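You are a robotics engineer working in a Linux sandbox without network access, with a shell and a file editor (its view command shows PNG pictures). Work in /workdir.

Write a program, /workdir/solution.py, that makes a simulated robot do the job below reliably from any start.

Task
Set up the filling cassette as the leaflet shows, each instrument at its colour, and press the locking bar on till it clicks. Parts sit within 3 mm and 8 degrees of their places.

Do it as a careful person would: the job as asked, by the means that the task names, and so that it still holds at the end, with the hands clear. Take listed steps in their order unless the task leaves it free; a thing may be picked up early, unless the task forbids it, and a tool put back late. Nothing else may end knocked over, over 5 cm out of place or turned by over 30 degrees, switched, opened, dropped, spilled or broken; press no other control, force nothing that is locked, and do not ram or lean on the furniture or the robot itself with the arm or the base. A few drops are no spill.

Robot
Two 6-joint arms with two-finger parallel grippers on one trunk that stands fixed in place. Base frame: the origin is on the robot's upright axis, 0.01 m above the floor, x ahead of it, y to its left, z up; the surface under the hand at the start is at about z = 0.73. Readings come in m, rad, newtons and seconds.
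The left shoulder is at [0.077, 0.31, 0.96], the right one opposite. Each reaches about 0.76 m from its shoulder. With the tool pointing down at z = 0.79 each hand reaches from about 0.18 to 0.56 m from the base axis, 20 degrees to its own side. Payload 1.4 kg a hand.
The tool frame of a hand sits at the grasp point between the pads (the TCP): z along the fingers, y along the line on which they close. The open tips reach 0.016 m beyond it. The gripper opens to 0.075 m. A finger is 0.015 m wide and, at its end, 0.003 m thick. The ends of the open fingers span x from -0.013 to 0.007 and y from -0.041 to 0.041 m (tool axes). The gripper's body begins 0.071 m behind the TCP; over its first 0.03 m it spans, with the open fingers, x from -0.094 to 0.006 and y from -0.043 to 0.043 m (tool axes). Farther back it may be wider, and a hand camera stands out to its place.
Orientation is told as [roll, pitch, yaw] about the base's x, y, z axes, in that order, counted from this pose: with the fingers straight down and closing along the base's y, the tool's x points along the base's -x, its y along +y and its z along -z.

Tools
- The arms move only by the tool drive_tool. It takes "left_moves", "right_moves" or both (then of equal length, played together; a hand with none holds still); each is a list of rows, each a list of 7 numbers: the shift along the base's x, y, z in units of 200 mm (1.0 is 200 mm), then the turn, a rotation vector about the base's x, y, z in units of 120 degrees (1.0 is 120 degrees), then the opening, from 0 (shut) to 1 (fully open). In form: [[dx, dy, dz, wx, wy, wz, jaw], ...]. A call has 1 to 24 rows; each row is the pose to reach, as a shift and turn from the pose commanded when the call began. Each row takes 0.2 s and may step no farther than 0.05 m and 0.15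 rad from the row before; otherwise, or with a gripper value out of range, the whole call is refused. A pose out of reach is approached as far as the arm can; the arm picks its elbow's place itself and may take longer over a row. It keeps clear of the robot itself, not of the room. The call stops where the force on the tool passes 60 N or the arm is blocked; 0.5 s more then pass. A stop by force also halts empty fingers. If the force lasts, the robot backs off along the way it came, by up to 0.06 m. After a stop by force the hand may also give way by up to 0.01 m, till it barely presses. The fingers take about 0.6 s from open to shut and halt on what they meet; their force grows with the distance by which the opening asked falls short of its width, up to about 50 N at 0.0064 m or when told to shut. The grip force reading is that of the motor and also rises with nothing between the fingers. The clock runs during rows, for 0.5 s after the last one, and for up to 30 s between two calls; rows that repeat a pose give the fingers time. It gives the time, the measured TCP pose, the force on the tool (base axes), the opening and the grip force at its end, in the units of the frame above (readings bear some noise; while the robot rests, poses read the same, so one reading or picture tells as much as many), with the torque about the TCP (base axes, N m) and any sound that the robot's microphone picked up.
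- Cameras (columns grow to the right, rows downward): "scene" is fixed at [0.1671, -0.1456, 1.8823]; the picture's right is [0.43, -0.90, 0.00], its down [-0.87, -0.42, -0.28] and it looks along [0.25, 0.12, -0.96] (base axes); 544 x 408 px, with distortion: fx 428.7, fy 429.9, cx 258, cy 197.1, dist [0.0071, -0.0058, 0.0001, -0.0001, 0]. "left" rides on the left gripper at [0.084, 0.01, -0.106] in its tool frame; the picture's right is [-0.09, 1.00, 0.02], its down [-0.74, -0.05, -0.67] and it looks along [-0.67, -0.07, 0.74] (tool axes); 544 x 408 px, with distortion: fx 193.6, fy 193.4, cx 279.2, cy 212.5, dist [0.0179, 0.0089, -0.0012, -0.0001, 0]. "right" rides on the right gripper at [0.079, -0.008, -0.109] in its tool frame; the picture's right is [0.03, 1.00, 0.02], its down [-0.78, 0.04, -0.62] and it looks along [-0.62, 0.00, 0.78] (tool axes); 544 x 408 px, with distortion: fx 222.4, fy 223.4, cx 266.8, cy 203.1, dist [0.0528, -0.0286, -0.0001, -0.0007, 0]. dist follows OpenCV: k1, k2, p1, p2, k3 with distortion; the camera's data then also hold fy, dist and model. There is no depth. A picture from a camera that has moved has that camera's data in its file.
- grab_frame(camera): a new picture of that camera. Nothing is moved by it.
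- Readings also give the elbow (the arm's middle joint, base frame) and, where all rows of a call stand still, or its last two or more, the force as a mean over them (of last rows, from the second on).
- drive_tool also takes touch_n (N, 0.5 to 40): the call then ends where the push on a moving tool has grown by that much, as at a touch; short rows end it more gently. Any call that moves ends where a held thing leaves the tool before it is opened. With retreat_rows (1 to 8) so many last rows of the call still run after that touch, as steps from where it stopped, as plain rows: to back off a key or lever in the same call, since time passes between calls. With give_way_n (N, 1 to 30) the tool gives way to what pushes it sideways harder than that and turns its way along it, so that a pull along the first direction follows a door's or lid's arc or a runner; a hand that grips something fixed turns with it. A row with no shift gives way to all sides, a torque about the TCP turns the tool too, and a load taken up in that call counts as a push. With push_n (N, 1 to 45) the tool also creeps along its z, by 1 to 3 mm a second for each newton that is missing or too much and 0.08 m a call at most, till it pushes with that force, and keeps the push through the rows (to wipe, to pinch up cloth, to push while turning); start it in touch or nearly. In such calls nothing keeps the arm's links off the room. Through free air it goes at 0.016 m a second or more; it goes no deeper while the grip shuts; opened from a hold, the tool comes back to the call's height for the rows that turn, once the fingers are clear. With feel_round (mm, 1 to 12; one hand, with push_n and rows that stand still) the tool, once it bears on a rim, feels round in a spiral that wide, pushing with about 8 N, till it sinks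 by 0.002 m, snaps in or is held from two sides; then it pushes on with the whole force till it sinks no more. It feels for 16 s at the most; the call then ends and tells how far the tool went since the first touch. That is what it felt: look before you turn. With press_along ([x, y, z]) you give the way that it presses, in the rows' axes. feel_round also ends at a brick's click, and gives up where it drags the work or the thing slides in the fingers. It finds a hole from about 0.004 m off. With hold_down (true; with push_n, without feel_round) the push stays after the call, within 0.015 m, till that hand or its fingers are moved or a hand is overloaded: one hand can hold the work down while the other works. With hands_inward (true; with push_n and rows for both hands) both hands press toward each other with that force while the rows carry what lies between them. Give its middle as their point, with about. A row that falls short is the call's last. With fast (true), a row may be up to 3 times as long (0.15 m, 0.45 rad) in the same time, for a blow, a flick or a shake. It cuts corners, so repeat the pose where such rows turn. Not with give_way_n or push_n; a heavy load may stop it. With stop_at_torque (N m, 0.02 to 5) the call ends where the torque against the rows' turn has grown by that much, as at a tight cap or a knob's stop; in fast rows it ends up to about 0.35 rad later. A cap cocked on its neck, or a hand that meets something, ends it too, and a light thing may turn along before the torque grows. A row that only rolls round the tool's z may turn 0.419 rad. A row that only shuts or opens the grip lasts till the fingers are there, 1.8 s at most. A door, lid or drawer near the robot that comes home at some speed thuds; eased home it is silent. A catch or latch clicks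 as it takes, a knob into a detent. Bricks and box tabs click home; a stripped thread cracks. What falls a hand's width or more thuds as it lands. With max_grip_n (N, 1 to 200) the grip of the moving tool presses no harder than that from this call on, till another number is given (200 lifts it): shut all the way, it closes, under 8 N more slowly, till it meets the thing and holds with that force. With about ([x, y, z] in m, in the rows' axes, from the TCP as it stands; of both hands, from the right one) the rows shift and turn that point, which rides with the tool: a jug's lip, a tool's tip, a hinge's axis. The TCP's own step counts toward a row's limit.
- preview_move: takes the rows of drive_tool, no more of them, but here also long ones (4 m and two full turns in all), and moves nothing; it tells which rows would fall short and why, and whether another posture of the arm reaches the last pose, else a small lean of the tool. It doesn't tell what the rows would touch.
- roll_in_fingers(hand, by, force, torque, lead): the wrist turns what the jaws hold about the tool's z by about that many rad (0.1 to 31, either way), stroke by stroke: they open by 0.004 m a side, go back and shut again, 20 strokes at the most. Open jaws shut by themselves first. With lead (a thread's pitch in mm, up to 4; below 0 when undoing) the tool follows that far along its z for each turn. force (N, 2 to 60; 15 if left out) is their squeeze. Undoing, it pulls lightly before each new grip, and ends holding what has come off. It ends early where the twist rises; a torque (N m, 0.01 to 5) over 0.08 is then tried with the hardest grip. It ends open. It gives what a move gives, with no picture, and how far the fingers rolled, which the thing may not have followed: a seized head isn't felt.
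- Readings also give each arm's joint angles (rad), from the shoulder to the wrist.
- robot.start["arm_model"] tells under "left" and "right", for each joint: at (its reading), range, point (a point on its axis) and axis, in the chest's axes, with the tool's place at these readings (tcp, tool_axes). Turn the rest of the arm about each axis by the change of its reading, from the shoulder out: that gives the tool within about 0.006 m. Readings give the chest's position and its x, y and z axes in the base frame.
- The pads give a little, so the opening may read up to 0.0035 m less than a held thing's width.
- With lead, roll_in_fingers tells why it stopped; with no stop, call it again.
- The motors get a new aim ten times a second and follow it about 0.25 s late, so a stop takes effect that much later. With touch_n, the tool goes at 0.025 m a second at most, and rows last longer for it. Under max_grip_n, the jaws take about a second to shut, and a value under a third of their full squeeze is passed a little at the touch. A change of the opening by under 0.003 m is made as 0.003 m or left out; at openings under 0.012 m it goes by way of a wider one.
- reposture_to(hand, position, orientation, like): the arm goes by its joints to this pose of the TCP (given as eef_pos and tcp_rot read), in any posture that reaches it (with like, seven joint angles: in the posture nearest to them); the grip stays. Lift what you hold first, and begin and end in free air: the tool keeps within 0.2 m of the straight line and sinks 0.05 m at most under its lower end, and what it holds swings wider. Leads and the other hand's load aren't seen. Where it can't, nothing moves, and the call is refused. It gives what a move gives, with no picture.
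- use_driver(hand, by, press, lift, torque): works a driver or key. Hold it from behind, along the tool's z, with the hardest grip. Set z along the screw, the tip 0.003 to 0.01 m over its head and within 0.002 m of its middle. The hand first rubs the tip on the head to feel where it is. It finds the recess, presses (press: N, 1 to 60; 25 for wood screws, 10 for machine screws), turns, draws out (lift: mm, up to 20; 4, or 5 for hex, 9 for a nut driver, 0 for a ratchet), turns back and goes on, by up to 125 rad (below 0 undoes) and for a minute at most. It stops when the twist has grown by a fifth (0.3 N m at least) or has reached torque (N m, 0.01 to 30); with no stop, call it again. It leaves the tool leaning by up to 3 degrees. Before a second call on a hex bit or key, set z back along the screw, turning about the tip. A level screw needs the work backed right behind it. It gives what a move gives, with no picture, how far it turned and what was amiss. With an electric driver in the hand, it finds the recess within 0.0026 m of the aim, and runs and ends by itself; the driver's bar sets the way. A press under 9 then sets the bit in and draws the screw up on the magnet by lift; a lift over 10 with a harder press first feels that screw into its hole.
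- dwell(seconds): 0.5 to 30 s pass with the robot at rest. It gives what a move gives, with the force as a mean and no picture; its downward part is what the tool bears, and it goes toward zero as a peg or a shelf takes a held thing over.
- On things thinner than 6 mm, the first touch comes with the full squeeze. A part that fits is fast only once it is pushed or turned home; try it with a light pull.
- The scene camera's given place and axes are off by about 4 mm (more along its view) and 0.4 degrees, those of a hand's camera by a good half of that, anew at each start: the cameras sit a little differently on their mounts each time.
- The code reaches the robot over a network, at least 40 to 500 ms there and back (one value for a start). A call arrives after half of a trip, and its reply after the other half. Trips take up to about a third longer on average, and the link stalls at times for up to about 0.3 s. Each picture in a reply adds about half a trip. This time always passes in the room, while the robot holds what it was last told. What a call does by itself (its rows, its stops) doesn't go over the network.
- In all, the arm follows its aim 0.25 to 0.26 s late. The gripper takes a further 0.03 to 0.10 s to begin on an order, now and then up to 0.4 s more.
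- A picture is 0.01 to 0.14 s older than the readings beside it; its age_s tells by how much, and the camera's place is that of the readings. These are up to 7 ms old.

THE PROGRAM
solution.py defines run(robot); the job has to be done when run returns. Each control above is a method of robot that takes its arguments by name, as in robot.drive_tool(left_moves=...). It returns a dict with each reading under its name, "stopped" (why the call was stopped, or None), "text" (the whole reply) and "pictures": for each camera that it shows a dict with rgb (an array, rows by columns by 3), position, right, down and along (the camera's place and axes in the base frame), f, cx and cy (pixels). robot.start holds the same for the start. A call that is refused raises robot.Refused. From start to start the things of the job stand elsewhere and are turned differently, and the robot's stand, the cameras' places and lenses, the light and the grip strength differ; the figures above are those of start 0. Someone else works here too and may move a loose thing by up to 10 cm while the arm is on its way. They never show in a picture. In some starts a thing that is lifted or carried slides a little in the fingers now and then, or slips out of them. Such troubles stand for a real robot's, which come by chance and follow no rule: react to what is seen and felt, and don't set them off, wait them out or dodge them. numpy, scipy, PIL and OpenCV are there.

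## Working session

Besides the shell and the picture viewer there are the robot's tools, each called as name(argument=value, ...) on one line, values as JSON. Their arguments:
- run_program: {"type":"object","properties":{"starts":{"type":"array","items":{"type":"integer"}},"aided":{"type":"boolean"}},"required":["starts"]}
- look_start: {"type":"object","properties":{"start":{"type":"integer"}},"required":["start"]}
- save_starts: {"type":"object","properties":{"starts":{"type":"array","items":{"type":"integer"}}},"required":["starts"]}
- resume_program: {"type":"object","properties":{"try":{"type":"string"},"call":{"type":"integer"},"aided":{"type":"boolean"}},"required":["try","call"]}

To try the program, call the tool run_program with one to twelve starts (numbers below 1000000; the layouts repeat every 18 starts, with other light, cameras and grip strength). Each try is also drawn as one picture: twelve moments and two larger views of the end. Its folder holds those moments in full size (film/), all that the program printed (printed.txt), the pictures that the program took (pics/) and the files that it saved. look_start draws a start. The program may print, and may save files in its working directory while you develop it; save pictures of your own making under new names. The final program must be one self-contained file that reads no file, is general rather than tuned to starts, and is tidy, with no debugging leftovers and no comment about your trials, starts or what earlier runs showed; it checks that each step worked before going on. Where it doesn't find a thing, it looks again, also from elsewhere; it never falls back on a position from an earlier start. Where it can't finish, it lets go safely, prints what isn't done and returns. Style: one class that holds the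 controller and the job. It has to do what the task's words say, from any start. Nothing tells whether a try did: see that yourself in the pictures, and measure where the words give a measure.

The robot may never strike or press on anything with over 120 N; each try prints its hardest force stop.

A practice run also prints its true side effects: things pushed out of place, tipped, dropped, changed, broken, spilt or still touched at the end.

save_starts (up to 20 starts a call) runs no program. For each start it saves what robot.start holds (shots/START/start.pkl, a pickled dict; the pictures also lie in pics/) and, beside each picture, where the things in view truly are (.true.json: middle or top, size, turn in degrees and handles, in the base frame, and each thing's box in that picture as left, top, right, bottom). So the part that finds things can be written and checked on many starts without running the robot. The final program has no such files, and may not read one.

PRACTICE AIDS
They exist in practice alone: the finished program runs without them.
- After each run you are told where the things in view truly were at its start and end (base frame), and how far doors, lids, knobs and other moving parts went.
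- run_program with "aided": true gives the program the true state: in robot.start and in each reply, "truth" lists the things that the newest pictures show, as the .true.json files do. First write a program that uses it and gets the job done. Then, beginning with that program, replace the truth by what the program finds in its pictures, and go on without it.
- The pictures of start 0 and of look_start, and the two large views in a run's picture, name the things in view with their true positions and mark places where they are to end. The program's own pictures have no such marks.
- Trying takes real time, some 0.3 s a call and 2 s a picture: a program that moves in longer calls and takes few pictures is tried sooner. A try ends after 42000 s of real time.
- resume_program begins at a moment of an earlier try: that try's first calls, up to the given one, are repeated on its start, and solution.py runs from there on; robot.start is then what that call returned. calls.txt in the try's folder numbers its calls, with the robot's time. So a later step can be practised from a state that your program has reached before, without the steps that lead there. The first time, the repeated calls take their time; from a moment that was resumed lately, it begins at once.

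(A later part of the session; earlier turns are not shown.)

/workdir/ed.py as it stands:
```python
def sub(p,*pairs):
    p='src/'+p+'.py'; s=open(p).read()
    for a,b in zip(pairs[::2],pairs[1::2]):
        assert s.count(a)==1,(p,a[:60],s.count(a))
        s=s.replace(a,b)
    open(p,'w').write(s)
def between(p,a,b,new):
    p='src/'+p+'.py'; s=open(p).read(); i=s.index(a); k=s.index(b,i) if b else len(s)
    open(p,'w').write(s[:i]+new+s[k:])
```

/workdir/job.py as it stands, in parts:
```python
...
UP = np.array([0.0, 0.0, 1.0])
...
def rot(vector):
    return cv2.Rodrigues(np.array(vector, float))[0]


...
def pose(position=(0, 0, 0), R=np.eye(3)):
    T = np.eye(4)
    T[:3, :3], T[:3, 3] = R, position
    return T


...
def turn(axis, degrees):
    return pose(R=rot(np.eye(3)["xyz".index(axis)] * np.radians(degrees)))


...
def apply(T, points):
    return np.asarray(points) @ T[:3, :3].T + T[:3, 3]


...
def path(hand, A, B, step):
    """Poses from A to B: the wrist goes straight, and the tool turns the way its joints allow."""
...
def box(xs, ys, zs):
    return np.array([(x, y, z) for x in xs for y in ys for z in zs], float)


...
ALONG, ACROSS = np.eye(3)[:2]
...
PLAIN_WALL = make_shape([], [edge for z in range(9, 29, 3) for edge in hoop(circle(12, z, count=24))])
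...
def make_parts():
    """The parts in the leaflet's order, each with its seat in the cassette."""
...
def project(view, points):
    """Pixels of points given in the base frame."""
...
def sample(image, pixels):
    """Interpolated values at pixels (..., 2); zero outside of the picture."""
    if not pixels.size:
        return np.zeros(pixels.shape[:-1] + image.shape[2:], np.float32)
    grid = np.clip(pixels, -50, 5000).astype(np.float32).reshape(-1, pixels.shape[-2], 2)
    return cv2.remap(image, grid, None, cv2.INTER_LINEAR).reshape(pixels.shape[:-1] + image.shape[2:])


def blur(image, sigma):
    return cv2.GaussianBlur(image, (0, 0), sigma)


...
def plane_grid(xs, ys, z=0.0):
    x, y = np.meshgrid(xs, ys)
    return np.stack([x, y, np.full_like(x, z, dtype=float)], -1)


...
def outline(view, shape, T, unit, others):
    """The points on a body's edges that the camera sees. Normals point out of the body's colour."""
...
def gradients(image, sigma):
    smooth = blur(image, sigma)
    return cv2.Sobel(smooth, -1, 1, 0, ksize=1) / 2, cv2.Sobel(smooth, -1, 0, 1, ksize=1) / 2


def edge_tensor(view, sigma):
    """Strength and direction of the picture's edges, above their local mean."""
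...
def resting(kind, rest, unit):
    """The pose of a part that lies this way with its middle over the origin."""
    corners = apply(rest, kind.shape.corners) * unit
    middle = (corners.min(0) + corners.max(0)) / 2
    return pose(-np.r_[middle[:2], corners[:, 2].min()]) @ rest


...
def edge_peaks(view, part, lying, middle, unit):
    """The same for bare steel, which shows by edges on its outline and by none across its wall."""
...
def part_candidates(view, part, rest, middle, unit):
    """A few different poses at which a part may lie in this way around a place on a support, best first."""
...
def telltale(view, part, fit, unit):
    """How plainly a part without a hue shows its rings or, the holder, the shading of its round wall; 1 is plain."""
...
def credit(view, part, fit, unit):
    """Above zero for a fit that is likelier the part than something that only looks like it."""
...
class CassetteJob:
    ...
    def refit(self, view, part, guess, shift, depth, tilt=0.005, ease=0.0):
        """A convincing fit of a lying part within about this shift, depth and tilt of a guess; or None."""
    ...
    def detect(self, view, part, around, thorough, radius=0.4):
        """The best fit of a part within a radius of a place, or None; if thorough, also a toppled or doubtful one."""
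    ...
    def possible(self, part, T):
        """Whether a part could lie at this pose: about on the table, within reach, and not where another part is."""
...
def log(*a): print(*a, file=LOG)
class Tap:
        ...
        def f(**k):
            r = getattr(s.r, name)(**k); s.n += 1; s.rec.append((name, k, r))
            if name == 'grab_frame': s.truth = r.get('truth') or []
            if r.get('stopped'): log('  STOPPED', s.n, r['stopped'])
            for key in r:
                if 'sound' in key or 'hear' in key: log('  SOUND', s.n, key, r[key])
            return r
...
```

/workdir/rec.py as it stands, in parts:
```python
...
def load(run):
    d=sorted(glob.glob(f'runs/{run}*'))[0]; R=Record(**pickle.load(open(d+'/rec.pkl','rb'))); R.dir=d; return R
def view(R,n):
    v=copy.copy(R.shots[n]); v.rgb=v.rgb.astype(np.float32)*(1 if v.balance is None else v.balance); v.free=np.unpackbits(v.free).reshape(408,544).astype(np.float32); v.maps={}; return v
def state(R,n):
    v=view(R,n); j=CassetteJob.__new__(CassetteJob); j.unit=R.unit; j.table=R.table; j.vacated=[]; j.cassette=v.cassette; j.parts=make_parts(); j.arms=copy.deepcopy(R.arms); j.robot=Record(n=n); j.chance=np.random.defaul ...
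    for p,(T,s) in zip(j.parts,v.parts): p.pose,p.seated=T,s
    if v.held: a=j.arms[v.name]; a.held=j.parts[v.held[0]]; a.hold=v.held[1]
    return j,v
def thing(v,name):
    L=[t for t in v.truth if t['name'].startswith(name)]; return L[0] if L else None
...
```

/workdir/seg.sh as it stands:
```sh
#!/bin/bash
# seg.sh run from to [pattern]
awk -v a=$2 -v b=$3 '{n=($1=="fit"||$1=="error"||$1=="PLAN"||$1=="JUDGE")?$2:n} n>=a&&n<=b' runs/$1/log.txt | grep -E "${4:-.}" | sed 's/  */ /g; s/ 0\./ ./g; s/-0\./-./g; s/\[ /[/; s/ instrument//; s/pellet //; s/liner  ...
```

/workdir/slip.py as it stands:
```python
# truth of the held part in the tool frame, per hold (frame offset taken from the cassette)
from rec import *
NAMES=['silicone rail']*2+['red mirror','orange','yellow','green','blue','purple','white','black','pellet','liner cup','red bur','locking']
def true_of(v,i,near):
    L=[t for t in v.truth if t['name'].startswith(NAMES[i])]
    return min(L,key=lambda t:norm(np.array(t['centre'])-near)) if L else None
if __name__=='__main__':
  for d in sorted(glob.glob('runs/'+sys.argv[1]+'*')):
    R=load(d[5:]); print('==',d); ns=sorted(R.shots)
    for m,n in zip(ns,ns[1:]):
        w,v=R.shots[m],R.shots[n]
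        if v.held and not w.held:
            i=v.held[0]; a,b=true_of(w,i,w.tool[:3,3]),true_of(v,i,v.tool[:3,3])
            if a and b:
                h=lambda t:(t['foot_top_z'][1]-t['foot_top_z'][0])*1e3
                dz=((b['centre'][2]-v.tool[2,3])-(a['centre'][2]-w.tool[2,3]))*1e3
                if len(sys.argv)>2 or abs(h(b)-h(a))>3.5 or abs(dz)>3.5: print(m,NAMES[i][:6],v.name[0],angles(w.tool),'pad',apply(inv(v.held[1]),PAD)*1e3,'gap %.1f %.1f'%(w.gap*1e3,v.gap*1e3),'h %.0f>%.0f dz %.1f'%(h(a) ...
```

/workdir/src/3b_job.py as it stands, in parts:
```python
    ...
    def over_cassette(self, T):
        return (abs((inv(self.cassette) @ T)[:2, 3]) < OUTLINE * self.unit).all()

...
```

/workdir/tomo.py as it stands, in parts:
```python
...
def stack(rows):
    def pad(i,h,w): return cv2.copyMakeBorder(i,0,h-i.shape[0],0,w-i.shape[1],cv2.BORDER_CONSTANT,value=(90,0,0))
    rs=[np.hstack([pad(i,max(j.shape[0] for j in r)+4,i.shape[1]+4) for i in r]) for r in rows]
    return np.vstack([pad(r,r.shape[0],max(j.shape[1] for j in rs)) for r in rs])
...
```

```bash
cd /workdir && export OMP_NUM_THREADS=1; cat src/2b_parts.py; python3 rec.py 022_start26 368 370 372 378
```

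```text
# ---------------------------------------------------------------- finding parts

def hidden(shape, eye, points):
    """Whether the body lies between the eye and each point, all in the body's frame."""
    result = np.zeros(len(points), bool)
    for planes in shape.planes:
        near, far = points @ planes[:, :3].T + planes[:, 3] + 0.15, planes[:, :3] @ eye + planes[:, 3]
        crossing = near / (near - far + 1e-9)
        enter = np.where(near > 0, np.where(far > 0, 2, crossing), 0).max(1)
        leave = np.where((near <= 0) & (far > 0), crossing, 1).min(1)
        result |= enter < leave
    return result


def outline(view, shape, T, unit, others):
    """The points on a body's edges that the camera sees. Normals point out of the body's colour."""
    sight = apply(inv(T), view.camera[:3, 3]) / unit - shape.points
    sight /= norm(sight, axis=1, keepdims=True)
    left, right = (sight * shape.left).sum(1), (sight * shape.right).sum(1)
    bend = (shape.left * shape.right).sum(1)
    border = np.where(bend > 0.99995, left > 0.35, (left > 0) != (right > 0))
    index = np.flatnonzero(border | ((bend < 0.75) & (np.minimum(left, right) > 0.12)))
    index = index[~hidden(shape, apply(inv(T), view.camera[:3, 3]) / unit, shape.points[index])]
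    points = apply(T, shape.points[index] * unit)
    pixels = project(view, points)
    along = project(view, points + shape.steps[index] @ T[:3, :3].T * unit) - pixels
    lengths = norm(along, axis=1) + 1e-6
    normals = along[:, ::-1] * [-1, 1] * (np.where(left[index] > 0, 1, -1) / lengths)[:, None]
    seen = (sample(view.free, pixels[:, None] + normals[:, None] * [[-2], [2]]).min(1) > 0.99)
    seen &= apply(inv(view.camera), points)[:, 2] > 0.02
    for other in others:
        if norm(other.pose[:3, 3] - T[:3, 3]) < 0.17:
            back = inv(other.pose)
            seen &= ~hidden(other.kind.shape, apply(back, view.camera[:3, 3]) / unit, apply(back, points) / unit)
    return Record(points=points[seen], pixels=pixels[seen], normals=normals[seen], border=border[index][seen],
                  drawn=bend[index][seen] > 0.99995, weights=np.minimum(lengths[seen] / 3, 1),
                  share=lengths[seen].sum() / (lengths.sum() + 1e-9))


def pixel_slopes(view, edges, frame, spread):
    """How the edge points' pixels move when the body makes each of the spread's moves."""
    moves = [frame @ twist(step) @ inv(frame) for step in spread * 0.01]
    return np.stack([project(view, apply(move, edges.points)) - edges.pixels for move in moves], -1) * 100


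def gradients(image, sigma):
    smooth = blur(image, sigma)
    return cv2.Sobel(smooth, -1, 1, 0, ksize=1) / 2, cv2.Sobel(smooth, -1, 0, 1, ksize=1) / 2


def edge_tensor(view, sigma):
    """Strength and direction of the picture's edges, above their local mean."""
    if sigma not in view.maps:
        gx, gy = gradients(np.log(view.rgb + 25), 0.6)
        tensor = np.stack([(gx * gx).mean(-1), (gx * gy).mean(-1), (gy * gy).mean(-1)], -1)
        strength = np.sqrt(tensor[..., :1] + tensor[..., 2:])
        tensor *= view.free[..., None] / ((strength + 0.01) * (strength + 0.08))
        view.maps[sigma] = blur(tensor, 0.7 * sigma) - blur(tensor, 3 * sigma)
    return view.maps[sigma]


def search_edges(view, edges, slopes, colour, start, width, sigma):
    """Random search for the move, in spreads, that lays the outline on the picture's edges and colour."""
    rng = np.random.default_rng(0)
    across = (slopes * edges.normals[..., None]).sum(1)
    leverage = (across @ inv(across.T * edges.weights @ across + 20 * np.eye(6)) * across).sum(1)
    importance = np.cumsum(edges.weights * (leverage + 1e-9) ** 0.7)
    chosen = np.searchsorted(importance, (np.arange(200) + 0.5) / 200 * importance[-1])
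    nx, ny = edges.normals[chosen].T
    outward = -2.5 * sigma * edges.tinted[chosen]
    factors = np.stack([nx * nx, 2 * nx * ny, ny * ny], -1) * 2, np.stack([nx * outward, ny * outward], -1)
    images = edge_tensor(view, sigma), np.stack(gradients(likeness(view, colour), sigma), -1) * view.free[..., None]
    tries = rng.normal(size=(1500, 6)) @ width
    tries[0] = 0
    for _ in range(4):
        pixels = edges.pixels[chosen] + np.einsum("ijk,nk->nij", slopes[chosen], tries, optimize=True)
        score = sum(sample(image, pixels).reshape(len(tries), -1) @ factor.ravel() / len(chosen)
                    for image, factor in zip(images, factors))
        best = tries[np.argsort(0.008 * ((start + tries) ** 2).sum(1) - score)[:25]]
        jitter = rng.multivariate_normal(np.zeros(6), np.cov(best.T) / 2, 500)
        tries = np.vstack([best, best[rng.integers(25, size=500)] + jitter])
    return tries[0]


def match_edges(view, edges):
    """For each edge point: how far along its normal the picture's edge lies, in pixels, and its strength."""
    steps = np.arange(-6, 7) / 2
    tangents = edges.normals[:, ::-1] * [1, -1]
    profile = sum(sample(view.rgb, (edges.pixels + side * tangents)[:, None] + steps[:, None] * edges.normals[:, None])
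                  for side in (-1, 0, 1)) / 3
    slope = norm(profile[:, 2:] - profile[:, :-2], axis=-1) / (profile.mean((1, 2))[:, None] + 25)
    peaks = (slope[:, 1:-1] >= slope[:, :-2]) & (slope[:, 1:-1] > slope[:, 2:])
    best = (peaks * slope[:, 1:-1] * np.exp(-steps[2:-2] ** 2 / 3)).argmax(1)
    rows = np.arange(len(best))
    offsets = steps[best + 2] + peak_offset(slope[rows, best], slope[rows, best + 1], slope[rows, best + 2]) / 2
    strength = peaks[rows, best] * slope[rows, best + 1]
    return np.clip(offsets, -3, 3), strength ** 2 / (strength ** 2 + 0.1 ** 2)


def agreement(offsets, strength):
    return strength * np.exp(-(offsets / 0.8) ** 2)


def solve_edges(edges, across, offsets, strength, start):
    """The move, in spreads, that fits the matched edges; the outline may also be a little fat or thin."""
    A, step = np.c_[across, 0.15 * edges.border], np.zeros(7)
    for scale in (1.0, 0.6, 0.4, 0.4):
        weights = edges.weights * strength / (1 + ((offsets - A @ step) / scale) ** 2) / 0.6 ** 2
        step = np.linalg.solve(A.T * weights @ A + np.eye(7), A.T * weights @ offsets - np.r_[start, 0])
    return step[:6]


def fit_part(view, part, guess, frame, spread, unit, others=()):
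    """The part's pose near a guess, or None. The spread's six rows are the guess's likely errors in the frame."""
    total, width = np.zeros(6), np.eye(6)
    for sigma in (4, 2, 1, 0, 0, 0):
        T = frame @ twist(total @ spread) @ inv(frame) @ guess
        edges = outline(view, part.kind.shape, T, unit, others)
        if edges.weights.sum() < 12:
            return None
        edges.tinted = edges.drawn if part.kind is HOLDER else edges.border
        slopes = pixel_slopes(view, edges, frame, spread)
        across = (slopes * edges.normals[..., None]).sum(1)
        stiffness = across.T @ across / len(across)
        if not sigma:
            offsets, strength = match_edges(view, edges)
            total += solve_edges(edges, across, offsets, strength, total)
        elif np.trace(stiffness) > sigma ** 2:
            total += search_edges(view, edges, slopes, part.colour, total, width, sigma)
            width = np.linalg.cholesky(inv(np.eye(6) + stiffness / (0.4 * sigma) ** 2)).T
    inner, outer = sample(likeness(view, part.colour), edges.pixels + edges.normals * [[[-1]], [[1]]])
    if part.kind is HOLDER:
        wall = outline(view, PLAIN_WALL, T, unit, others)
        fill = 1 - (wall.weights @ match_edges(view, wall)[1] + 1) / (wall.weights.sum() + 8)
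        tint = np.average((inner - outer) * edges.tinted, weights=edges.weights) / 2 + fill - 0.8
    else:
        body = cover(view, [apply(T, piece * unit) for piece in part.kind.shape.pieces], 0) * view.free
        fill = (body * likeness(view, part.colour)).sum() / (body.sum() + 1)
        tint = np.average(inner - outer, weights=edges.weights * edges.tinted + 1e-9)
    return Record(pose=frame @ twist(total @ spread) @ inv(frame) @ guess, edges=edges, share=edges.share,
                  edge=np.average(agreement(offsets, strength), weights=edges.weights), tint=tint, fill=fill)


def track_cassette(view, guess, shift, unit, others):
    """The cassette's pose close to a guess, or None. As the slots repeat, patches and rims have to fit best there."""
    fit = fit_part(view, PATTERN, guess, view.tool, np.diag([shift] * 3 + [2.5 * shift] * 3), unit, others)
    if fit is None or fit.edge < 0.42:
        return None
    points = apply(inv(fit.pose), fit.edges.points) / unit
    unique = (points[:, 2] > 1) | (abs(points[:, 1]) > 70)
    points, normals, weights = points[unique], fit.edges.normals[unique], fit.edges.weights[unique]
    scores = []
    for step in box((0, -10, 10, -20, 20, -30, 30), (0, -20, 20), (0,)):
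        edges = Record(pixels=project(view, apply(fit.pose, (points + step) * unit)), normals=normals)
        scores.append(weights @ agreement(*match_edges(view, edges)) / (weights.sum() + 5))
    bonus = 0.04 if norm(difference(fit.pose, guess)[:2]) < 0.005 else 0.0
    return fit.pose if scores[0] + bonus > max(0.3, *scores[1:]) else None


def merit(fit):
    return fit.edge + fit.tint if fit else -1.0


def convincing(part, fit, ease=0.0):
    """Whether a fit shows the part's edges and its colour; the ease counts as so much more of its edges."""
    if fit is None:
        return False
    edge = fit.edge + ease
    if part.colour in HUES:
        return fit.fill > 0.2 and edge > 0.25 and fit.fill + edge + fit.tint > 1.05 - ease
    if part.kind is HOLDER:
        return edge > 0.28 and fit.fill + 0.4 * edge > 0.9 and edge + fit.tint > 0.42
    return edge > 0.36 and fit.tint > 0.07 - ease / 4 and edge + fit.tint > 0.52


def resting(kind, rest, unit):
    """The pose of a part that lies this way with its middle over the origin."""
    corners = apply(rest, kind.shape.corners) * unit
    middle = (corners.min(0) + corners.max(0)) / 2
    return pose(-np.r_[middle[:2], corners[:, 2].min()]) @ rest


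def either_side(image, pixels, axis):
    return np.array([np.roll(image, side * pixels, axis) for side in (-1, 1)])


def blob_peaks(view, part, lying, middle, unit):
    """Scored poses around a place on a support at which a small part's colour shows."""
    grid = plane_grid(*[np.arange(-110, 111) * 0.002] * 2) + middle
    colour = sample(likeness(view, part.colour) * view.free, project(view, grid + UP * 14 * unit))
    score = blur(colour, 5) - blur(colour, 15)
    for v, u in np.argwhere((score == cv2.dilate(score, np.ones((9, 9)))) & (score > max(0.1, score.max() / 2))):
        for yaw in range(0, 180, 30):
            yield score[v, u], pose(grid[v, u]) @ turn("z", yaw) @ lying


def stripe_peaks(view, part, lying, middle, unit):
    """The same for a long part. An instrument also shows by its flanks and its two rows of rings."""
    corners = apply(lying, part.kind.shape.corners * unit)
    length, width = (2 * corners.max(0)[:2] / MM).astype(int)
    grid = plane_grid(*[np.arange(-220, 221) * MM] * 2)
    layers = sample(np.stack([likeness(view, part.colour) * view.free, np.log(view.rgb.mean(-1) + 25)], -1),
                    project(view, grid + middle + UP * 0.55 * corners[:, 2].max()))
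    for yaw in range(0, 180, 3):
        colour, light = cv2.split(cv2.warpAffine(layers, cv2.getRotationMatrix2D((220, 220), yaw, 1), (441, 441)))
        beside = either_side(cv2.blur(colour, (length, 3)), width // 2 + 3, 0).max(0)
        score = cv2.blur(colour, (length, width - 2)) - 0.5 * beside
        if part.kind is HANDLE:
            rings, flanks = np.tanh(25 * np.abs(gradients(light, 0.5)))
            score += either_side(cv2.blur(flanks - rings, (length, 3)), width // 2, 0).min(0)
            score += either_side(cv2.blur(rings, (15, 5)), length // 4, 1).min(0) - cv2.blur(rings, (31, 5))
        peaks = (score == cv2.dilate(score, np.ones((15, 15)))) & (score > max(0.15, 0.7 * score.max()))
        for v, u in np.argwhere(peaks):
            yield score[v, u], pose(middle) @ turn("z", yaw) @ pose(grid[v, u]) @ lying


def edge_peaks(view, part, lying, middle, unit):
    """The same for bare steel, which shows by edges on its outline and by none across its wall."""
    shifts = plane_grid(*[np.arange(-10, 10) * 0.002] * 2).reshape(-1, 1, 3)
    for tile in plane_grid(*[np.arange(-3, 4) * 0.04] * 2).reshape(-1, 3):
        for yaw in range(0, 1 if lying[2, 2] > 0.9 else 360, 18):
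            T = pose(middle + tile) @ turn("z", yaw) @ lying
            responses = []
            for shape in (part.kind.shape, PLAIN_WALL):
                edges = outline(view, shape, T, unit, ())
                (nx, ny), weights = edges.normals[::2].T, edges.weights[::2]
                tensor = sample(edge_tensor(view, 1.5), project(view, edges.points[::2] + shifts))
                response = (tensor * np.c_[nx * nx - ny * ny / 2, 3 * nx * ny, ny * ny - nx * nx / 2]).sum(-1)
                responses.append(np.tanh(10 * np.maximum(response, 0)) @ weights / (weights.sum() + 5))
            score = responses[0] - responses[1]
            if score.max() > 0.2:
                yield score.max(), pose(shifts[score.argmax(), 0]) @ T


def part_candidates(view, part, rest, middle, unit):
    """A few different poses at which a part may lie in this way around a place on a support, best first."""
    lying, kept, axis = resting(part.kind, rest, unit), [], 2 if len(part.turns) > 2 else 1
    reach = abs(part.kind.shape.corners).max(0) * unit * 0.5 + 0.008
    peaks = edge_peaks if part.kind is HOLDER else stripe_peaks if part.kind.long else blob_peaks
    for _, T in sorted(peaks(view, part, lying, middle, unit), key=lambda peak: -peak[0]):
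        twins = [other for other in kept if (abs((inv(other) @ T)[:3, 3]) < reach).all()
                 and (part.kind.long or abs(other[:3, axis] @ T[:3, axis]) > 0.9)]
        if not twins and len(kept) < (4 if part.kind.long else 9):
            kept.append(T)
    return kept if abs(rest[2, 2]) > 0.9 else kept + [T @ inv(lying) @ turn("z", 180) @ lying for T in kept]


def wall_light(view, T, unit, heights):
    """The brightness of the holder's wall at these heights, from side to side."""
    eye = apply(inv(T), view.camera[:3, 3])
    angles = np.arctan2(eye[1], eye[0]) + np.arcsin(np.linspace(-0.8, 0.8, 13))
    return brightness(view, apply(T, np.array([[rot(UP * a) @ [12, 0, z] for a in angles] for z in heights]) * unit))


def telltale(view, part, fit, unit):
    """How plainly a part without a hue shows its rings or, the holder, the shading of its round wall; 1 is plain."""
    if part.kind is HOLDER:
        wall = wall_light(view, fit.pose, unit, np.arange(8, 27, 1.5))
        profile = np.median(wall, axis=0)
        shading = np.median(abs(np.diff(profile))) - 0.3 * abs(wall - profile).mean()
        return max(shading / (0.018 if abs(fit.pose[2, 2]) > 0.7 else 0.05), (fit.tint - fit.fill + 0.8) / 0.1, 0)
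    eye = apply(inv(fit.pose), view.camera[:3, 3]) * [0, 1, 1]
    lines = np.array([[rot(ALONG * angle) @ eye * 5 / norm(eye) + np.outer(np.arange(18, 34, 0.5), side * ALONG)
                       for angle in (-0.5, 0, 0.5)] for side in (-1, 1)])
    power = abs(np.fft.rfft(brightness(view, apply(fit.pose, lines * unit)).mean(1))) ** 2
    return 2 * (power[:, 4] / (power[:, 2:].sum(1) + 0.02)).max()


def credit(view, part, fit, unit):
    """Above zero for a fit that is likelier the part than something that only looks like it."""
    if fit is None:
        return -0.3
    stance = (0.2 * (part.kind is HOLDER), 0.2, 0.1)[round(fit.pose[2, 2])]
    signs = 1 if part.colour in HUES else min(telltale(view, part, fit, unit), 1)
    return merit(fit) + stance + 0.35 * signs - (1.2 if part.colour in COLOURS[6:] else 1.0)


def mirror_lead(view, T, unit):
    """How much more a round, plain head shows at the +x end of the mirror's handle than at the other."""
    strengths = []
    for x in (72.5, -72.5):
        points = apply(T, np.array([circle(radius, 0, x) for radius in np.arange(0.5, 13)]) * unit)
        seen = sample(view.free, project(view, points)).min(0) > 0.99
        if seen.mean() < 0.6:
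            return 0.0
        steps = abs(np.diff(brightness(view, points), axis=0))[:, seen]
        strengths.append(np.median(steps[6:].max(0)) - 1.2 * np.median(steps[:6].max(0)))
    return strengths[0] - strengths[1]


def by_the_ends(view, part, T, unit):
    """A long part's pose, shifted so that its colour shows from end to end; a rail's by whole teeth."""
    step, heights = (26, (15,)) if part.kind is RAIL else (3, (2, 4))
    count, spare = round(2 * part.kind.shape.corners.max() / step), 80 // step
    starts = (np.arange(count + 2 * spare) - spare - count / 2) * step
    cells = np.array([box((x + 0.15 * step, x + 0.85 * step), (0,), heights) for x in starts])
    pixels = project(view, apply(T, cells * unit))
    shows = sample(likeness(view, part.colour) * view.free, pixels).max(1) - 0.3 * sample(view.free, pixels).min(1)
    shifts = np.arange(-spare, spare + 1)
    best = np.argmax(np.convolve(shows, np.ones(count), "valid") - 0.1 * abs(shifts))
    return T @ pose(ALONG * step * unit * shifts[best])


def end_for_end(part, T, unit):
    return T @ pose(UP * part.kind.shape.corners.max() * unit) @ turn("x", 180)


def right_way_round(view, part, T, unit):
    """A round part's pose, turned end for end if the cup's dark mouth or the seam at the holder's foot says so."""
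    if part.kind is HOLDER:
        depths = []
        for heights in (np.arange(1.5, 8, 0.5), np.arange(26.5, 33, 0.5)):
            light = wall_light(view, T, unit, heights).mean(1)
            depths.append((np.minimum(light[:-6], light[6:]) - light[3:-3]).max())
        wrong = abs(T[2, 2]) < 0.7 and depths[1] > max(depths[0], 0) + 0.015
    else:
        eye = apply(inv(T), view.camera[:3, 3]) / unit - UP * 14
        blue = cover(view, [apply(T, CUP.shape.corners * unit)], 0) * view.free * likeness(view, part.colour) > 0.5
        pixels = project(view, apply(T, circle(5, 14 + np.copysign(14, eye[2])) * unit))
        if abs(eye[2]) - 14 < 0.22 * norm(eye) or blue.sum() < 30 or sample(view.free, pixels).min() < 0.99:
            return T
        shine = np.median(sample(view.rgb[..., 1], pixels)) / np.percentile(view.rgb[blue, 1], 90)
        view.shine = shine  #dev
        wrong = shine > 0.56 if eye[2] > 0 else shine < 0.46
    return end_for_end(part, T, unit) if wrong else T


def burs_show(view, T, unit):
    """How plainly the burs show where this pose of their stand puts them: as dark lines, and as marks on its top."""
    red, sight = np.log(view.rgb[..., 0] + 25), view.camera[:3, 3] - apply(T, UP * 24.5 * unit)
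    aside = np.cross(T[:3, 2], sight)
    burs = apply(T, box((-5, 5), (-14, 0, 14), range(25, 38, 2)) * unit)
    left, bur, right = sample(red, project(view, burs + aside / norm(aside) * unit * [[[-2.5]], [[0]], [[2.5]]]))
    top = project(view, apply(T, box(range(-7, 8, 2), np.linspace(-17, 17, 33), (24.5,)) * unit))
    seen = sight @ T[:3, 2] > 0.2 * norm(sight) and sample(view.free, top).mean() > 0.9
    thirds = sample(red, top).reshape(8, 3, 11)
    marks = np.median((thirds[..., [0, -1]].min(-1) - thirds.min(-1)).mean(0))
    return max(np.mean(np.minimum(left, right) - bur), 0) + seen * (marks - 0.04)


def by_the_burs(view, T, unit):
    """The bur stand's pose, turned so that its burs are on the face where they show."""
    middle = pose(UP * 12.4 * unit)
    poses = [T @ middle @ turn("y", angle) @ inv(middle) for angle in (0, 90, 180, 270)]
    return max(poses, key=lambda P: burs_show(view, P, unit) + 0.017 * (P is poses[0]) - (P[2, 2] < -0.7))
```

View /workdir/v/a.png

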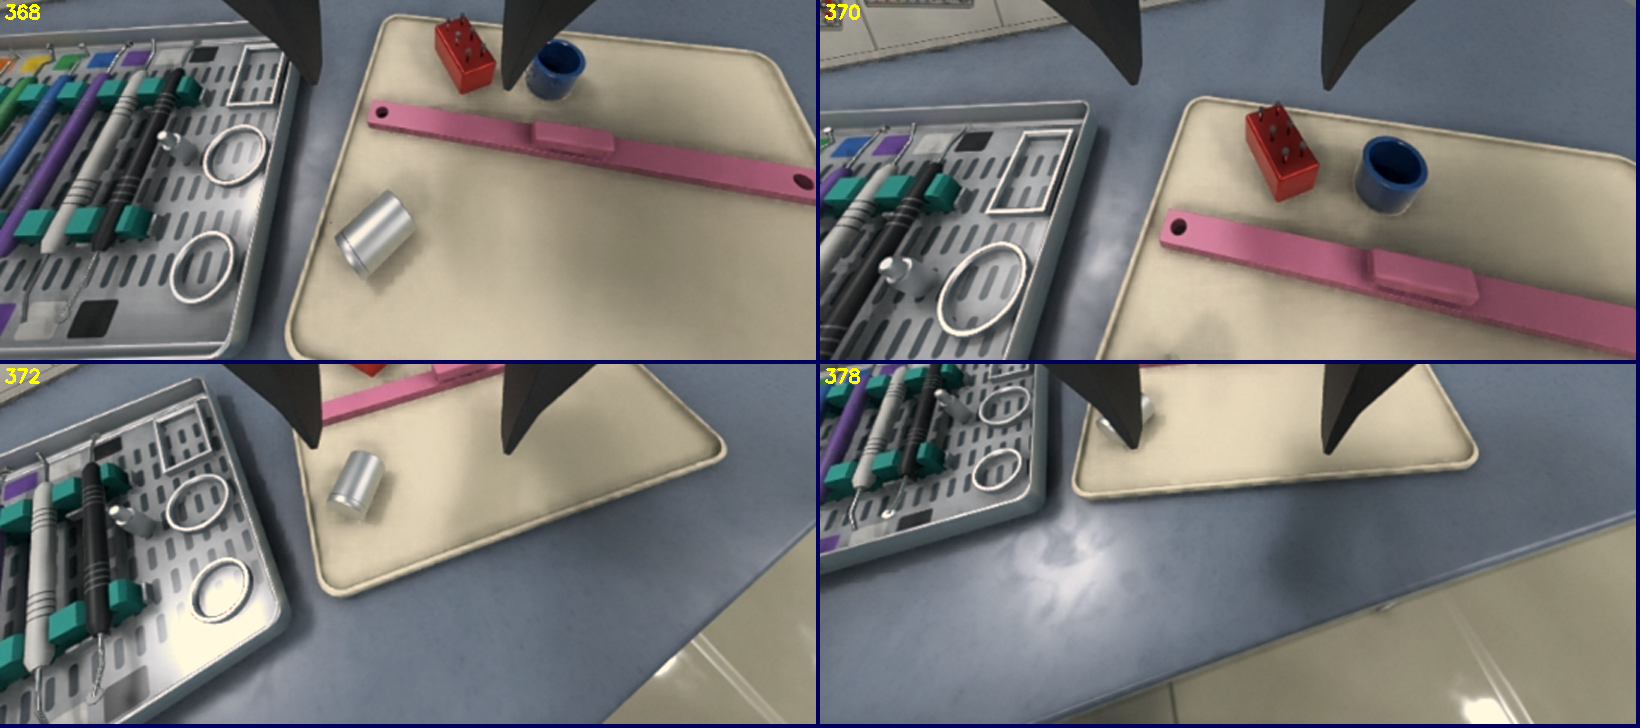

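```bash
cd /workdir && export OMP_NUM_THREADS=1; cat src/*.py dev/base.py > job.py; ./seg.sh 022_start26 366 373 'search'; cat > hd.py <<'E'
from slip import *
R=load(sys.argv[1])
for n in map(int,sys.argv[2:]):
    j,v=state(R,n); p=j.parts[10]; p.pose=None; t=np.array(thing(v,'pellet')['centre']); c=thing(v,'filling'); t[:2]+=j.cassette[:2,3]-c['centre'][:2]
    print(n,t*1e3)
    for rest in p.kind.rests:
        for rank,T in enumerate(part_candidates(v,p,rest,np.r_[t[:2]+.01,j.table+5*j.unit],j.unit)):
            m=apply(T,UP*.017)
            if norm((m-t)[:2])<.02:
                for tilt in (.005,.15):
                    got=[]; f0=j.fit
                    j.fit=lambda *a:(got.append(f0(*a)),got[-1])[1]
                    r=j.refit(v,p,T,.0055,.004+.03*tilt,tilt); del j.fit; f=got[0]
                    if f: print(rank,T[:3,2],(m-t)*1e3,'->',f.pose[:3,2],(apply(f.pose,UP*.017)-t)*1e3,'e %.2f t %.2f f %.2f'%(f.edge,f.tint,f.fill),bool(r),'cr %.2f tell %.2f'%(credit(v,p,f,j.unit),telltale(v,p,f,j.unit)),j.possible(p,f.pose))
E
python3 hd.py 022_start26 368 372; ls *.py | tr '\n' ' '
```

```text
 search holder [502. -329.7]
 search holder [357. -329.7]
 search holder [420. -200.]
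368 [ 401.2 -309.6  749. ]
6 [0. 0. 1.] [ 0.  14.   3.9] -> [-0.  0.  1.] [-0.  13.   1.7] e 0.21 t 0.11 f 0.88 False cr -0.13 tell 1.26 True
6 [0. 0. 1.] [ 0.  14.   3.9] -> [-0.  -0.1  1. ] [ 2.9 17.3 -6.7] e 0.21 t 0.10 f 0.88 False cr -0.38 tell 0.28 True
6 [ 0. -0. -1.] [-16.   -2.    5.7] -> [ 0. -0. -1.] [-15.6  -2.8   4. ] e 0.19 t 0.07 f 0.88 False cr -0.36 tell 0.79 True
6 [ 0. -0. -1.] [-16.   -2.    5.7] -> [-0.1 -0.1 -1. ] [-13.7  -1.9   2.1] e 0.20 t 0.07 f 0.88 False cr -0.55 tell 0.22 True
7 [ 0.  0. -1.] [-4.  10.   5.7] -> [-0.  0. -1.] [ 0.1 11.5  5.2] e 0.24 t 0.07 f 0.88 False cr -0.24 tell 2.54 True
7 [ 0.  0. -1.] [-4.  10.   5.7] -> [-0.  -0.2 -1. ] [-0.6 11.6 -3.1] e 0.24 t -0.18 f 0.62 False cr -0.83 tell 0.00 True
372 [ 401.2 -309.6  749. ]
a1.py a2.py a3.py b1.py b10.py b11.py b12.py b13.py b14.py b2.py b3.py b4.py b5.py b6.py b7.py b8.py b9.py bias.py blocked.py brief.py c1.py c2.py cam.py cas0.py cr.py drops.py e1.py e10.py e11.py e12.py e13.py e14.py e15.py e16.py e17.py e18.py e19.py e2.py e20.py e21.py e22.py e23.py e24.py e25.py e26.py e27.py e28.py e29.py e3.py e30.py e4.py e5.py e6.py e7.py e8.py e9.py ed.py ends.py fin.py g1.py g2.py g3.py h1.py h2.py h3.py h4.py h5.py h6.py hd.py job.py k1.py k2.py kin.py m1.py m2.py m3.py m4.py m5.py m6.py moved.py p1.py p2.py p3.py p4.py p5.py p6.py p7.py p8.py railseq.py rec.py show.py side.py slip.py solution.py solution_v7.py t1.py t2.py t3.py t4.py tab.py tomo.py w1.py w10.py w11.py w12.py w13.py w14.py w2.py w3.py w4.py w5.py w6.py w7.py w8.py w9.py xp.py z.py 
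```

```bash
cd /workdir && export OMP_NUM_THREADS=1; cat > hp.py <<'E'
# rank of the true place among the holder's candidates, over all pictures of a toppled holder
from slip import *
cases=[]
for d in sorted(sum([glob.glob('runs/%s*'%r) for r in ('013','014','016','017','018','019','020','022')],[])):
    if not os.path.exists(d+'/rec.pkl'): continue
    R=load(d[5:]); k=0
    for n in sorted(R.shots):
        v=R.shots[n]; t=thing(v,'pellet'); c=thing(v,'filling')
        if v.name!='scene' and t and c and 60<t.get('tilt',0)<120 and not v.held and v.parts[10][0] is None and k<4:
            j,v=state(R,n); q=np.array(t['centre']); q[:2]+=j.cassette[:2,3]-c['centre'][:2]; px=project(v,q+box((-.02,.02),(-.02,.02),(0,)))
            if sample(v.free,px).min()>.99 and norm(v.camera[:3,3]-q)<.3: cases.append((d[5:],n,j,v,q,t['yaw'])); k+=1
for c in cases: c[2].parts=[(p.pose,p.seated) for p in c[2].parts]
pickle.dump(cases,open('hcases.pkl','wb')); print(len(cases))
E
python3 hp.py; cat > hq.py <<'E'
from slip import *
for r,n,j,v,q,yaw in pickle.load(open('hcases.pkl','rb')):
    p=make_parts()[10]; lying=resting(p.kind,p.kind.rests[1],j.unit); t0=time.time()
    P=sorted(edge_peaks(v,p,lying,np.r_[q[:2]+.01,j.table+5*j.unit],j.unit),key=lambda x:-x[0]); kept=[]
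    for s,T in P:
        if not [o for _,o in kept if (abs((inv(o)@T)[:3,3])<[.014,.014,.025]).all() and abs(o[:3,2]@T[:3,2])>.9]: kept.append((s,T))
        if len(kept)>40: break
    ax=rot(UP*np.radians(yaw))@ACROSS
    hit=[(i,round(s,2),round(abs(T[:3,2]@ax),1)) for i,(s,T) in enumerate(kept) if norm((apply(T,UP*.017)-q)[:2])<.014]
    print(r,n,'in' if j.over_cassette(pose(q)) else 'out',[tuple(map(float,h)) for h in hit[:2]],'top %.2f 9th %.2f'%(kept[0][0],kept[min(8,len(kept)-1)][0]),sum(j.over_cassette(T) for _,T in kept[:9]))
E
python3 hq.py
```

```text
50
013_start17 388 out [(14.0, 0.41, 1.0), (27.0, 0.36, 1.0)] top 0.50 9th 0.42 5
013_start17 392 out [(1.0, 0.48, 1.0), (3.0, 0.46, 1.0)] top 0.51 9th 0.43 2
014_start1 2934 out [(30.0, 0.31, 1.0)] top 0.58 9th 0.37 3
014_start4 406 out [(1.0, 0.52, 1.0), (5.0, 0.49, 1.0)] top 0.53 9th 0.46 0
014_start4 410 out [(1.0, 0.55, 1.0), (5.0, 0.47, 1.0)] top 0.67 9th 0.41 0
014_start4 414 out [(1.0, 0.58, 1.0), (5.0, 0.44, 1.0)] top 0.60 9th 0.41 0
014_start4 418 out [(1.0, 0.56, 1.0), (2.0, 0.56, 1.0)] top 0.62 9th 0.39 1
014_start7 450 out [(0.0, 0.55, 1.0), (2.0, 0.49, 1.0)] top 0.55 9th 0.44 3
014_start7 460 out [(3.0, 0.46, 1.0), (5.0, 0.43, 1.0)] top 0.56 9th 0.40 6
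014_start7 468 out [(1.0, 0.54, 1.0), (2.0, 0.49, 1.0)] top 0.55 9th 0.41 4
014_start7 506 out [(6.0, 0.45, 1.0)] top 0.55 9th 0.43 0
014_start8 624 out [(21.0, 0.29, 0.8), (22.0, 0.29, 0.3)] top 0.38 9th 0.32 0
014_start8 626 out [(15.0, 0.32, 1.0), (20.0, 0.29, 0.3)] top 0.60 9th 0.39 0
014_start8 628 out [(12.0, 0.39, 0.8), (28.0, 0.32, 0.8)] top 0.52 9th 0.41 0
014_start8 630 out [(0.0, 0.48, 1.0), (1.0, 0.45, 1.0)] top 0.48 9th 0.33 0
014_start9 655 in [(15.0, 0.39, 0.9), (21.0, 0.38, 0.9)] top 0.51 9th 0.42 7
014_start9 657 in [(25.0, 0.35, 0.9), (28.0, 0.34, 0.9)] top 0.51 9th 0.39 5
014_start9 659 in [(37.0, 0.37, 0.9)] top 0.52 9th 0.45 8
014_start9 664 in [] top 0.60 9th 0.43 9
016_start48 338 out [(5.0, 0.42, 1.0), (9.0, 0.4, 0.7)] top 0.56 9th 0.41 0
017_start21 376 out [] top 0.57 9th 0.43 7
017_start21 380 out [(27.0, 0.32, 1.0)] top 0.46 9th 0.40 5
017_start21 390 out [(11.0, 0.42, 1.0), (16.0, 0.4, 1.0)] top 0.51 9th 0.43 0
017_start21 394 out [(28.0, 0.34, 1.0)] top 0.55 9th 0.39 2
017_start23 333 out [(5.0, 0.44, 1.0), (12.0, 0.38, 1.0)] top 0.49 9th 0.41 0
017_start23 337 out [(0.0, 0.53, 1.0), (2.0, 0.47, 1.0)] top 0.53 9th 0.36 0
017_start23 339 out [(0.0, 0.54, 1.0), (7.0, 0.39, 1.0)] top 0.54 9th 0.38 0
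017_start23 343 out [(0.0, 0.55, 1.0), (2.0, 0.53, 1.0)] top 0.55 9th 0.40 0
017_start38 439 out [(1.0, 0.52, 1.0), (10.0, 0.43, 1.0)] top 0.54 9th 0.43 4
017_start38 447 out [(0.0, 0.5, 0.1), (7.0, 0.42, 1.0)] top 0.50 9th 0.42 2
017_start38 449 out [(0.0, 0.45, 1.0), (1.0, 0.44, 1.0)] top 0.45 9th 0.39 3
017_start38 453 out [(0.0, 0.5, 1.0), (3.0, 0.48, 1.0)] top 0.50 9th 0.46 2
018_start19 440 out [(4.0, 0.49, 1.0), (12.0, 0.39, 1.0)] top 0.52 9th 0.41 4
018_start20 445 out [] top 0.55 9th 0.43 3
018_start20 447 out [(10.0, 0.37, 1.0), (12.0, 0.37, 1.0)] top 0.49 9th 0.39 5
018_start20 496 in [(3.0, 0.45, 0.9), (7.0, 0.42, 0.9)] top 0.49 9th 0.42 6
018_start20 502 in [(5.0, 0.45, 0.9), (7.0, 0.41, 0.9)] top 0.58 9th 0.41 7
018_start24 604 out [(0.0, 0.58, 1.0), (1.0, 0.57, 1.0)] top 0.58 9th 0.43 1
020_start28 2002 in [(2.0, 0.45, 1.0), (3.0, 0.44, 1.0)] top 0.46 9th 0.40 5
020_start29 1431 in [(2.0, 0.47, 1.0), (4.0, 0.42, 1.0)] top 0.52 9th 0.40 6
020_start29 1437 in [(2.0, 0.49, 1.0), (3.0, 0.44, 1.0)] top 0.52 9th 0.41 6
020_start29 1447 in [(3.0, 0.45, 1.0), (4.0, 0.45, 1.0)] top 0.47 9th 0.41 7
020_start38 434 out [(2.0, 0.41, 1.0)] top 0.43 9th 0.36 1
020_start38 499 out [(0.0, 0.62, 1.0), (3.0, 0.48, 1.0)] top 0.62 9th 0.44 2
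022_start26 368 out [] top 0.53 9th 0.43 2
022_start26 372 out [] top 0.68 9th 0.40 2
022_start26 374 out [] top 0.58 9th 0.45 1
022_start30 551 out [(2.0, 0.5, 1.0), (4.0, 0.44, 1.0)] top 0.52 9th 0.36 0
022_start32 504 out [(15.0, 0.35, 1.0), (27.0, 0.33, 1.0)] top 0.40 9th 0.37 0
022_start32 506 out [(3.0, 0.41, 1.0), (4.0, 0.4, 1.0)] top 0.42 9th 0.36 0
```

```bash
cd /workdir && export OMP_NUM_THREADS=1; cat > hr.py <<'E'
from slip import *
out=[]
for r,n,j,v,q,yaw in pickle.load(open('hcases.pkl','rb')):
    p=make_parts()[10]; unit=j.unit; lying=resting(p.kind,p.kind.rests[1],unit); middle=np.r_[q[:2]+.01,j.table+5*unit]
    shifts = plane_grid(*[np.arange(-10, 10) * 0.002] * 2).reshape(-1, 1, 3); F=[]; X=[]
    G=np.stack(gradients(np.log(v.rgb.mean(-1)+25),0.8),-1)*v.free[...,None]
    sat=blur((v.rgb.max(-1)-v.rgb.min(-1))/(v.rgb.max(-1)+20),1)
    for tile in plane_grid(*[np.arange(-3, 4) * 0.04] * 2).reshape(-1, 3):
        for y in range(0,360,18):
            T = pose(middle + tile) @ turn("z", y) @ lying; f=[]
            for shape in (p.kind.shape, PLAIN_WALL):
                edges = outline(v, shape, T, unit, ())
                (nx, ny), weights = edges.normals[::2].T, edges.weights[::2]; px=project(v, edges.points[::2] + shifts)
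                tensor = sample(edge_tensor(v, 1.5), px)
                response = (tensor * np.c_[nx * nx - ny * ny / 2, 3 * nx * ny, ny * ny - nx * nx / 2]).sum(-1)
                f.append(np.tanh(10 * np.maximum(response, 0)) @ weights / (weights.sum() + 5))
            g=sample(G,px); al=abs(g[...,0]*nx+g[...,1]*ny); ac=abs(g[...,0]*ny-g[...,1]*nx); w=weights/(weights.sum()+5)
            f+=[np.tanh(ac/.03)@w,np.tanh(al/.03)@w,np.tanh((ac-2*al)/.02)@w,np.tanh(sample(sat,px)/.15)@w]
            F.append(np.stack(f,-1)); X.append(np.c_[(tile+shifts[:,0]+middle-q)[:,:2],np.full(400,y-yaw)])
    out.append((r,n,np.float32(F),np.float32(X)))
pickle.dump(out,open('hfeat.pkl','wb'))
E
time python3 hr.py; cat > hs.py <<'E'
import pickle,numpy as np
D=pickle.load(open('hfeat.pkl','rb'))
def ranks(w):
    R=[]
    for r,n,F,X in D:
        S=F@np.float32(w); k=S.argmax(1); s=S[np.arange(len(S)),k]; x=X[np.arange(len(S)),k]; kept=[]; rank=30
        for i in np.argsort(-s):
            if any(np.hypot(*(x[i]-o)[:2])<.016 and abs(np.cos(np.radians(x[i,2]-o[2])))>.9 for o in kept): continue
            if np.hypot(*x[i,:2])<.014 and abs(np.cos(np.radians(x[i,2])))>.9: rank=len(kept); break
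            kept.append(x[i])
            if len(kept)>=30: break
        R.append(rank)
    R=np.array(R); print(w,'top1 %d top3 %d top9 %d'%((R<1).sum(),(R<3).sum(),(R<9).sum()),[(D[i][0][1:3]+D[i][0][9:],D[i][1]) for i in np.flatnonzero(R>=9)] if (R>=9).sum()<8 else '')
for w in ([1,-1,0,0,0,0],[1,-1,.5,0,0,0],[1,-1,1,0,0,0],[1,-1,1,-1,0,0],[1,0,1,-1,0,0],[1,0,0,0,.5,0],[1,0,0,0,1,0],[1,-1,0,0,.5,0],[1,-1,0,0,.25,0],[1,0,2,-2,0,0],[1,0,1,-1,0,-.5]): ranks(w)
E
python3 hs.py
```

```text
[1, -1, 0, 0, 0, 0] top1 9 top3 23 top9 30 
[1, -1, 0.5, 0, 0, 0] top1 27 top3 33 top9 37 
[1, -1, 1, 0, 0, 0] top1 21 top3 30 top9 36 
[1, -1, 1, -1, 0, 0] top1 25 top3 38 top9 45 [('148', 624), ('149', 655), ('149', 657), ('149', 659), ('1820', 445)]
[1, 0, 1, -1, 0, 0] top1 21 top3 38 top9 45 [('149', 655), ('149', 657), ('149', 659), ('149', 664), ('1820', 445)]
[1, 0, 0, 0, 0.5, 0] top1 22 top3 36 top9 45 [('147', 468), ('149', 655), ('149', 657), ('149', 659), ('149', 664)]
[1, 0, 0, 0, 1, 0] top1 11 top3 25 top9 40 
[1, -1, 0, 0, 0.5, 0] top1 27 top3 36 top9 42 
[1, -1, 0, 0, 0.25, 0] top1 27 top3 38 top9 43 [('148', 624), ('149', 655), ('149', 657), ('149', 659), ('149', 664), ('1820', 445), ('2226', 374)]
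[1, 0, 2, -2, 0, 0] top1 14 top3 27 top9 42 
[1, 0, 1, -1, 0, -0.5] top1 23 top3 37 top9 44 [('149', 655), ('149', 657), ('149', 659), ('149', 664), ('1648', 338), ('1820', 445)]
real	2m57.574s
user	2m51.193s
sys	0m1.545s
```

```bash
cd /workdir && export OMP_NUM_THREADS=1; sed -i 's/^for w in .*/for w in ([1,-1,0,0,0,0],[1,-1,.7,-.7,0,0],[1,-.5,.7,-.7,0,0],[1,0,.5,-.5,0,0],[1,0,.7,-.7,0,0],[1,0,.6,-1,0,0],[1,0,.5,-.8,0,0],[1,0,1,-1,0,0]): ranks(w)/' hs.py; python3 hs.py; cp hcases.pkl hcases_lying.pkl
sed -e "s/60<t.get('tilt',0)<120/t.get('tilt',0)<10/; s/k<4/k<1/" hp.py > hp2.py; python3 hp2.py; sed -e 's/rests\[1\]/rests[0]/; s/range(0,360,18)/[0]/; s/y-yaw/0/' hr.py > hr2.py; python3 hr2.py; python3 hs.py
```

```text
[1, -1, 0, 0, 0, 0] top1 9 top3 23 top9 30 
[1, -1, 0.7, -0.7, 0, 0] top1 32 top3 40 top9 46 [('148', 624), ('149', 655), ('149', 657), ('149', 659)]
[1, -0.5, 0.7, -0.7, 0, 0] top1 30 top3 38 top9 45 [('148', 624), ('149', 655), ('149', 657), ('149', 659), ('1820', 445)]
[1, 0, 0.5, -0.5, 0, 0] top1 27 top3 36 top9 42 
[1, 0, 0.7, -0.7, 0, 0] top1 28 top3 39 top9 45 [('149', 655), ('149', 657), ('149', 659), ('1820', 445), ('2226', 372)]
[1, 0, 0.6, -1, 0, 0] top1 26 top3 37 top9 44 [('148', 624), ('149', 655), ('149', 657), ('149', 659), ('1820', 445), ('2038', 434)]
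[1, 0, 0.5, -0.8, 0, 0] top1 27 top3 36 top9 44 [('148', 624), ('149', 655), ('149', 657), ('149', 659), ('1820', 445), ('2038', 434)]
[1, 0, 1, -1, 0, 0] top1 21 top3 38 top9 45 [('149', 655), ('149', 657), ('149', 659), ('149', 664), ('1820', 445)]
46
[1, -1, 0, 0, 0, 0] top1 30 top3 36 top9 38 
[1, -1, 0.7, -0.7, 0, 0] top1 29 top3 34 top9 38 
[1, -0.5, 0.7, -0.7, 0, 0] top1 26 top3 34 top9 37 
[1, 0, 0.5, -0.5, 0, 0] top1 24 top3 33 top9 35 
[1, 0, 0.7, -0.7, 0, 0] top1 19 top3 33 top9 35 
[1, 0, 0.6, -1, 0, 0] top1 29 top3 34 top9 37 
[1, 0, 0.5, -0.8, 0, 0] top1 28 top3 34 top9 37 
[1, 0, 1, -1, 0, 0] top1 16 top3 30 top9 34 
```

```bash
cd /workdir && export OMP_NUM_THREADS=1; rm hfeat.pkl; python3 - <<'E'
from ed import *
between('2b_parts','def edge_peaks(','def part_candidates(','''def edge_peaks(view, part, lying, middle, unit):
    """The same for bare steel. It shows by edges on its outline, by none across its wall, and lying by its shading."""
    shifts = plane_grid(*[np.arange(-10, 10) * 0.002] * 2).reshape(-1, 1, 3)
    slopes = np.stack(gradients(np.log(view.rgb.mean(-1) + 25), 0.8), -1) * view.free[..., None] / 0.03
    for tile in plane_grid(*[np.arange(-3, 4) * 0.04] * 2).reshape(-1, 3):
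        for yaw in range(0, 1 if abs(lying[2, 2]) > 0.9 else 360, 18):
            T = pose(middle + tile) @ turn("z", yaw) @ lying
            score = 0
            for shape, sign in ((part.kind.shape, 1), (PLAIN_WALL, -1)):
                edges = outline(view, shape, T, unit, ())
                (nx, ny), weights = edges.normals[::2].T, edges.weights[::2]
                pixels = project(view, edges.points[::2] + shifts)
                factors = np.c_[nx * nx - ny * ny / 2, 3 * nx * ny, ny * ny - nx * nx / 2]
                signs = sign * np.tanh(10 * np.maximum((sample(edge_tensor(view, 1.5), pixels) * factors).sum(-1), 0))
                if shape is PLAIN_WALL and abs(lying[2, 2]) < 0.9:
                    gx, gy = np.moveaxis(sample(slopes, pixels), -1, 0)
                    signs += 0.7 * (np.tanh(abs(gx * ny - gy * nx)) - np.tanh(abs(gx * nx + gy * ny)))
                score = score + signs @ weights / (weights.sum() + 5)
            if score.max() > 0.2:
                yield score.max(), pose(shifts[score.argmax(), 0]) @ T


''')
E
cat > ht.py <<'E'
from slip import *
ok=bad=0; t0=time.time()
for r,n,j,v,q,yaw in pickle.load(open('hcases_lying.pkl','rb')):
    P=make_parts()
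    for p,(T,s) in zip(P,j.parts): p.pose,p.seated=T,s
    j.parts=P; p=P[10]; f=j.detect(v,p,q[:2]+[.04,-.02],True)
    e=f and norm((apply(f.pose,UP*.017)-q)[:2]); good=bool(f) and e<.018 and abs(f.pose[2,2])<.6; ok+=good; bad+=bool(f) and not good
    if not good: print(r,n,f and '%.0f %.1f'%(e*1e3,f.pose[2,2]),end='; ')
print('\nok',ok,'wrong',bad,time.time()-t0)
E
python3 ht.py > ht_old.txt & sleep 8; cat src/*.py dev/base.py > job.py; python3 ht.py; wait; cat ht_old.txt
```

```text
014_start1 2934 None; 014_start8 624 None; 014_start8 630 189 -0.0; 014_start9 657 123 -0.0; 014_start9 659 None; 014_start9 664 None; 017_start23 337 None; 017_start23 339 None; 017_start23 343 None; 017_start38 447 135 -0.0; 018_start20 445 120 0.0; 020_start38 434 169 1.0; 
ok 38 wrong 5 479.55319142341614
013_start17 388 None; 014_start1 2934 None; 014_start8 624 None; 014_start8 626 None; 014_start8 628 None; 014_start8 630 189 -0.0; 014_start9 657 123 -0.0; 014_start9 659 None; 014_start9 664 None; 017_start21 376 None; 017_start21 380 31 -0.0; 017_start21 394 164 0.0; 017_start23 337 None; 017_start23 339 None; 017_start23 343 None; 017_start38 447 None; 018_start19 440 123 -0.9; 018_start20 445 None; 018_start20 447 None; 020_start38 434 174 0.0; 022_start26 368 None; 022_start26 372 None; 022_start26 374 None; 022_start32 504 None; 
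ok 26 wrong 6 573.436440706253
```

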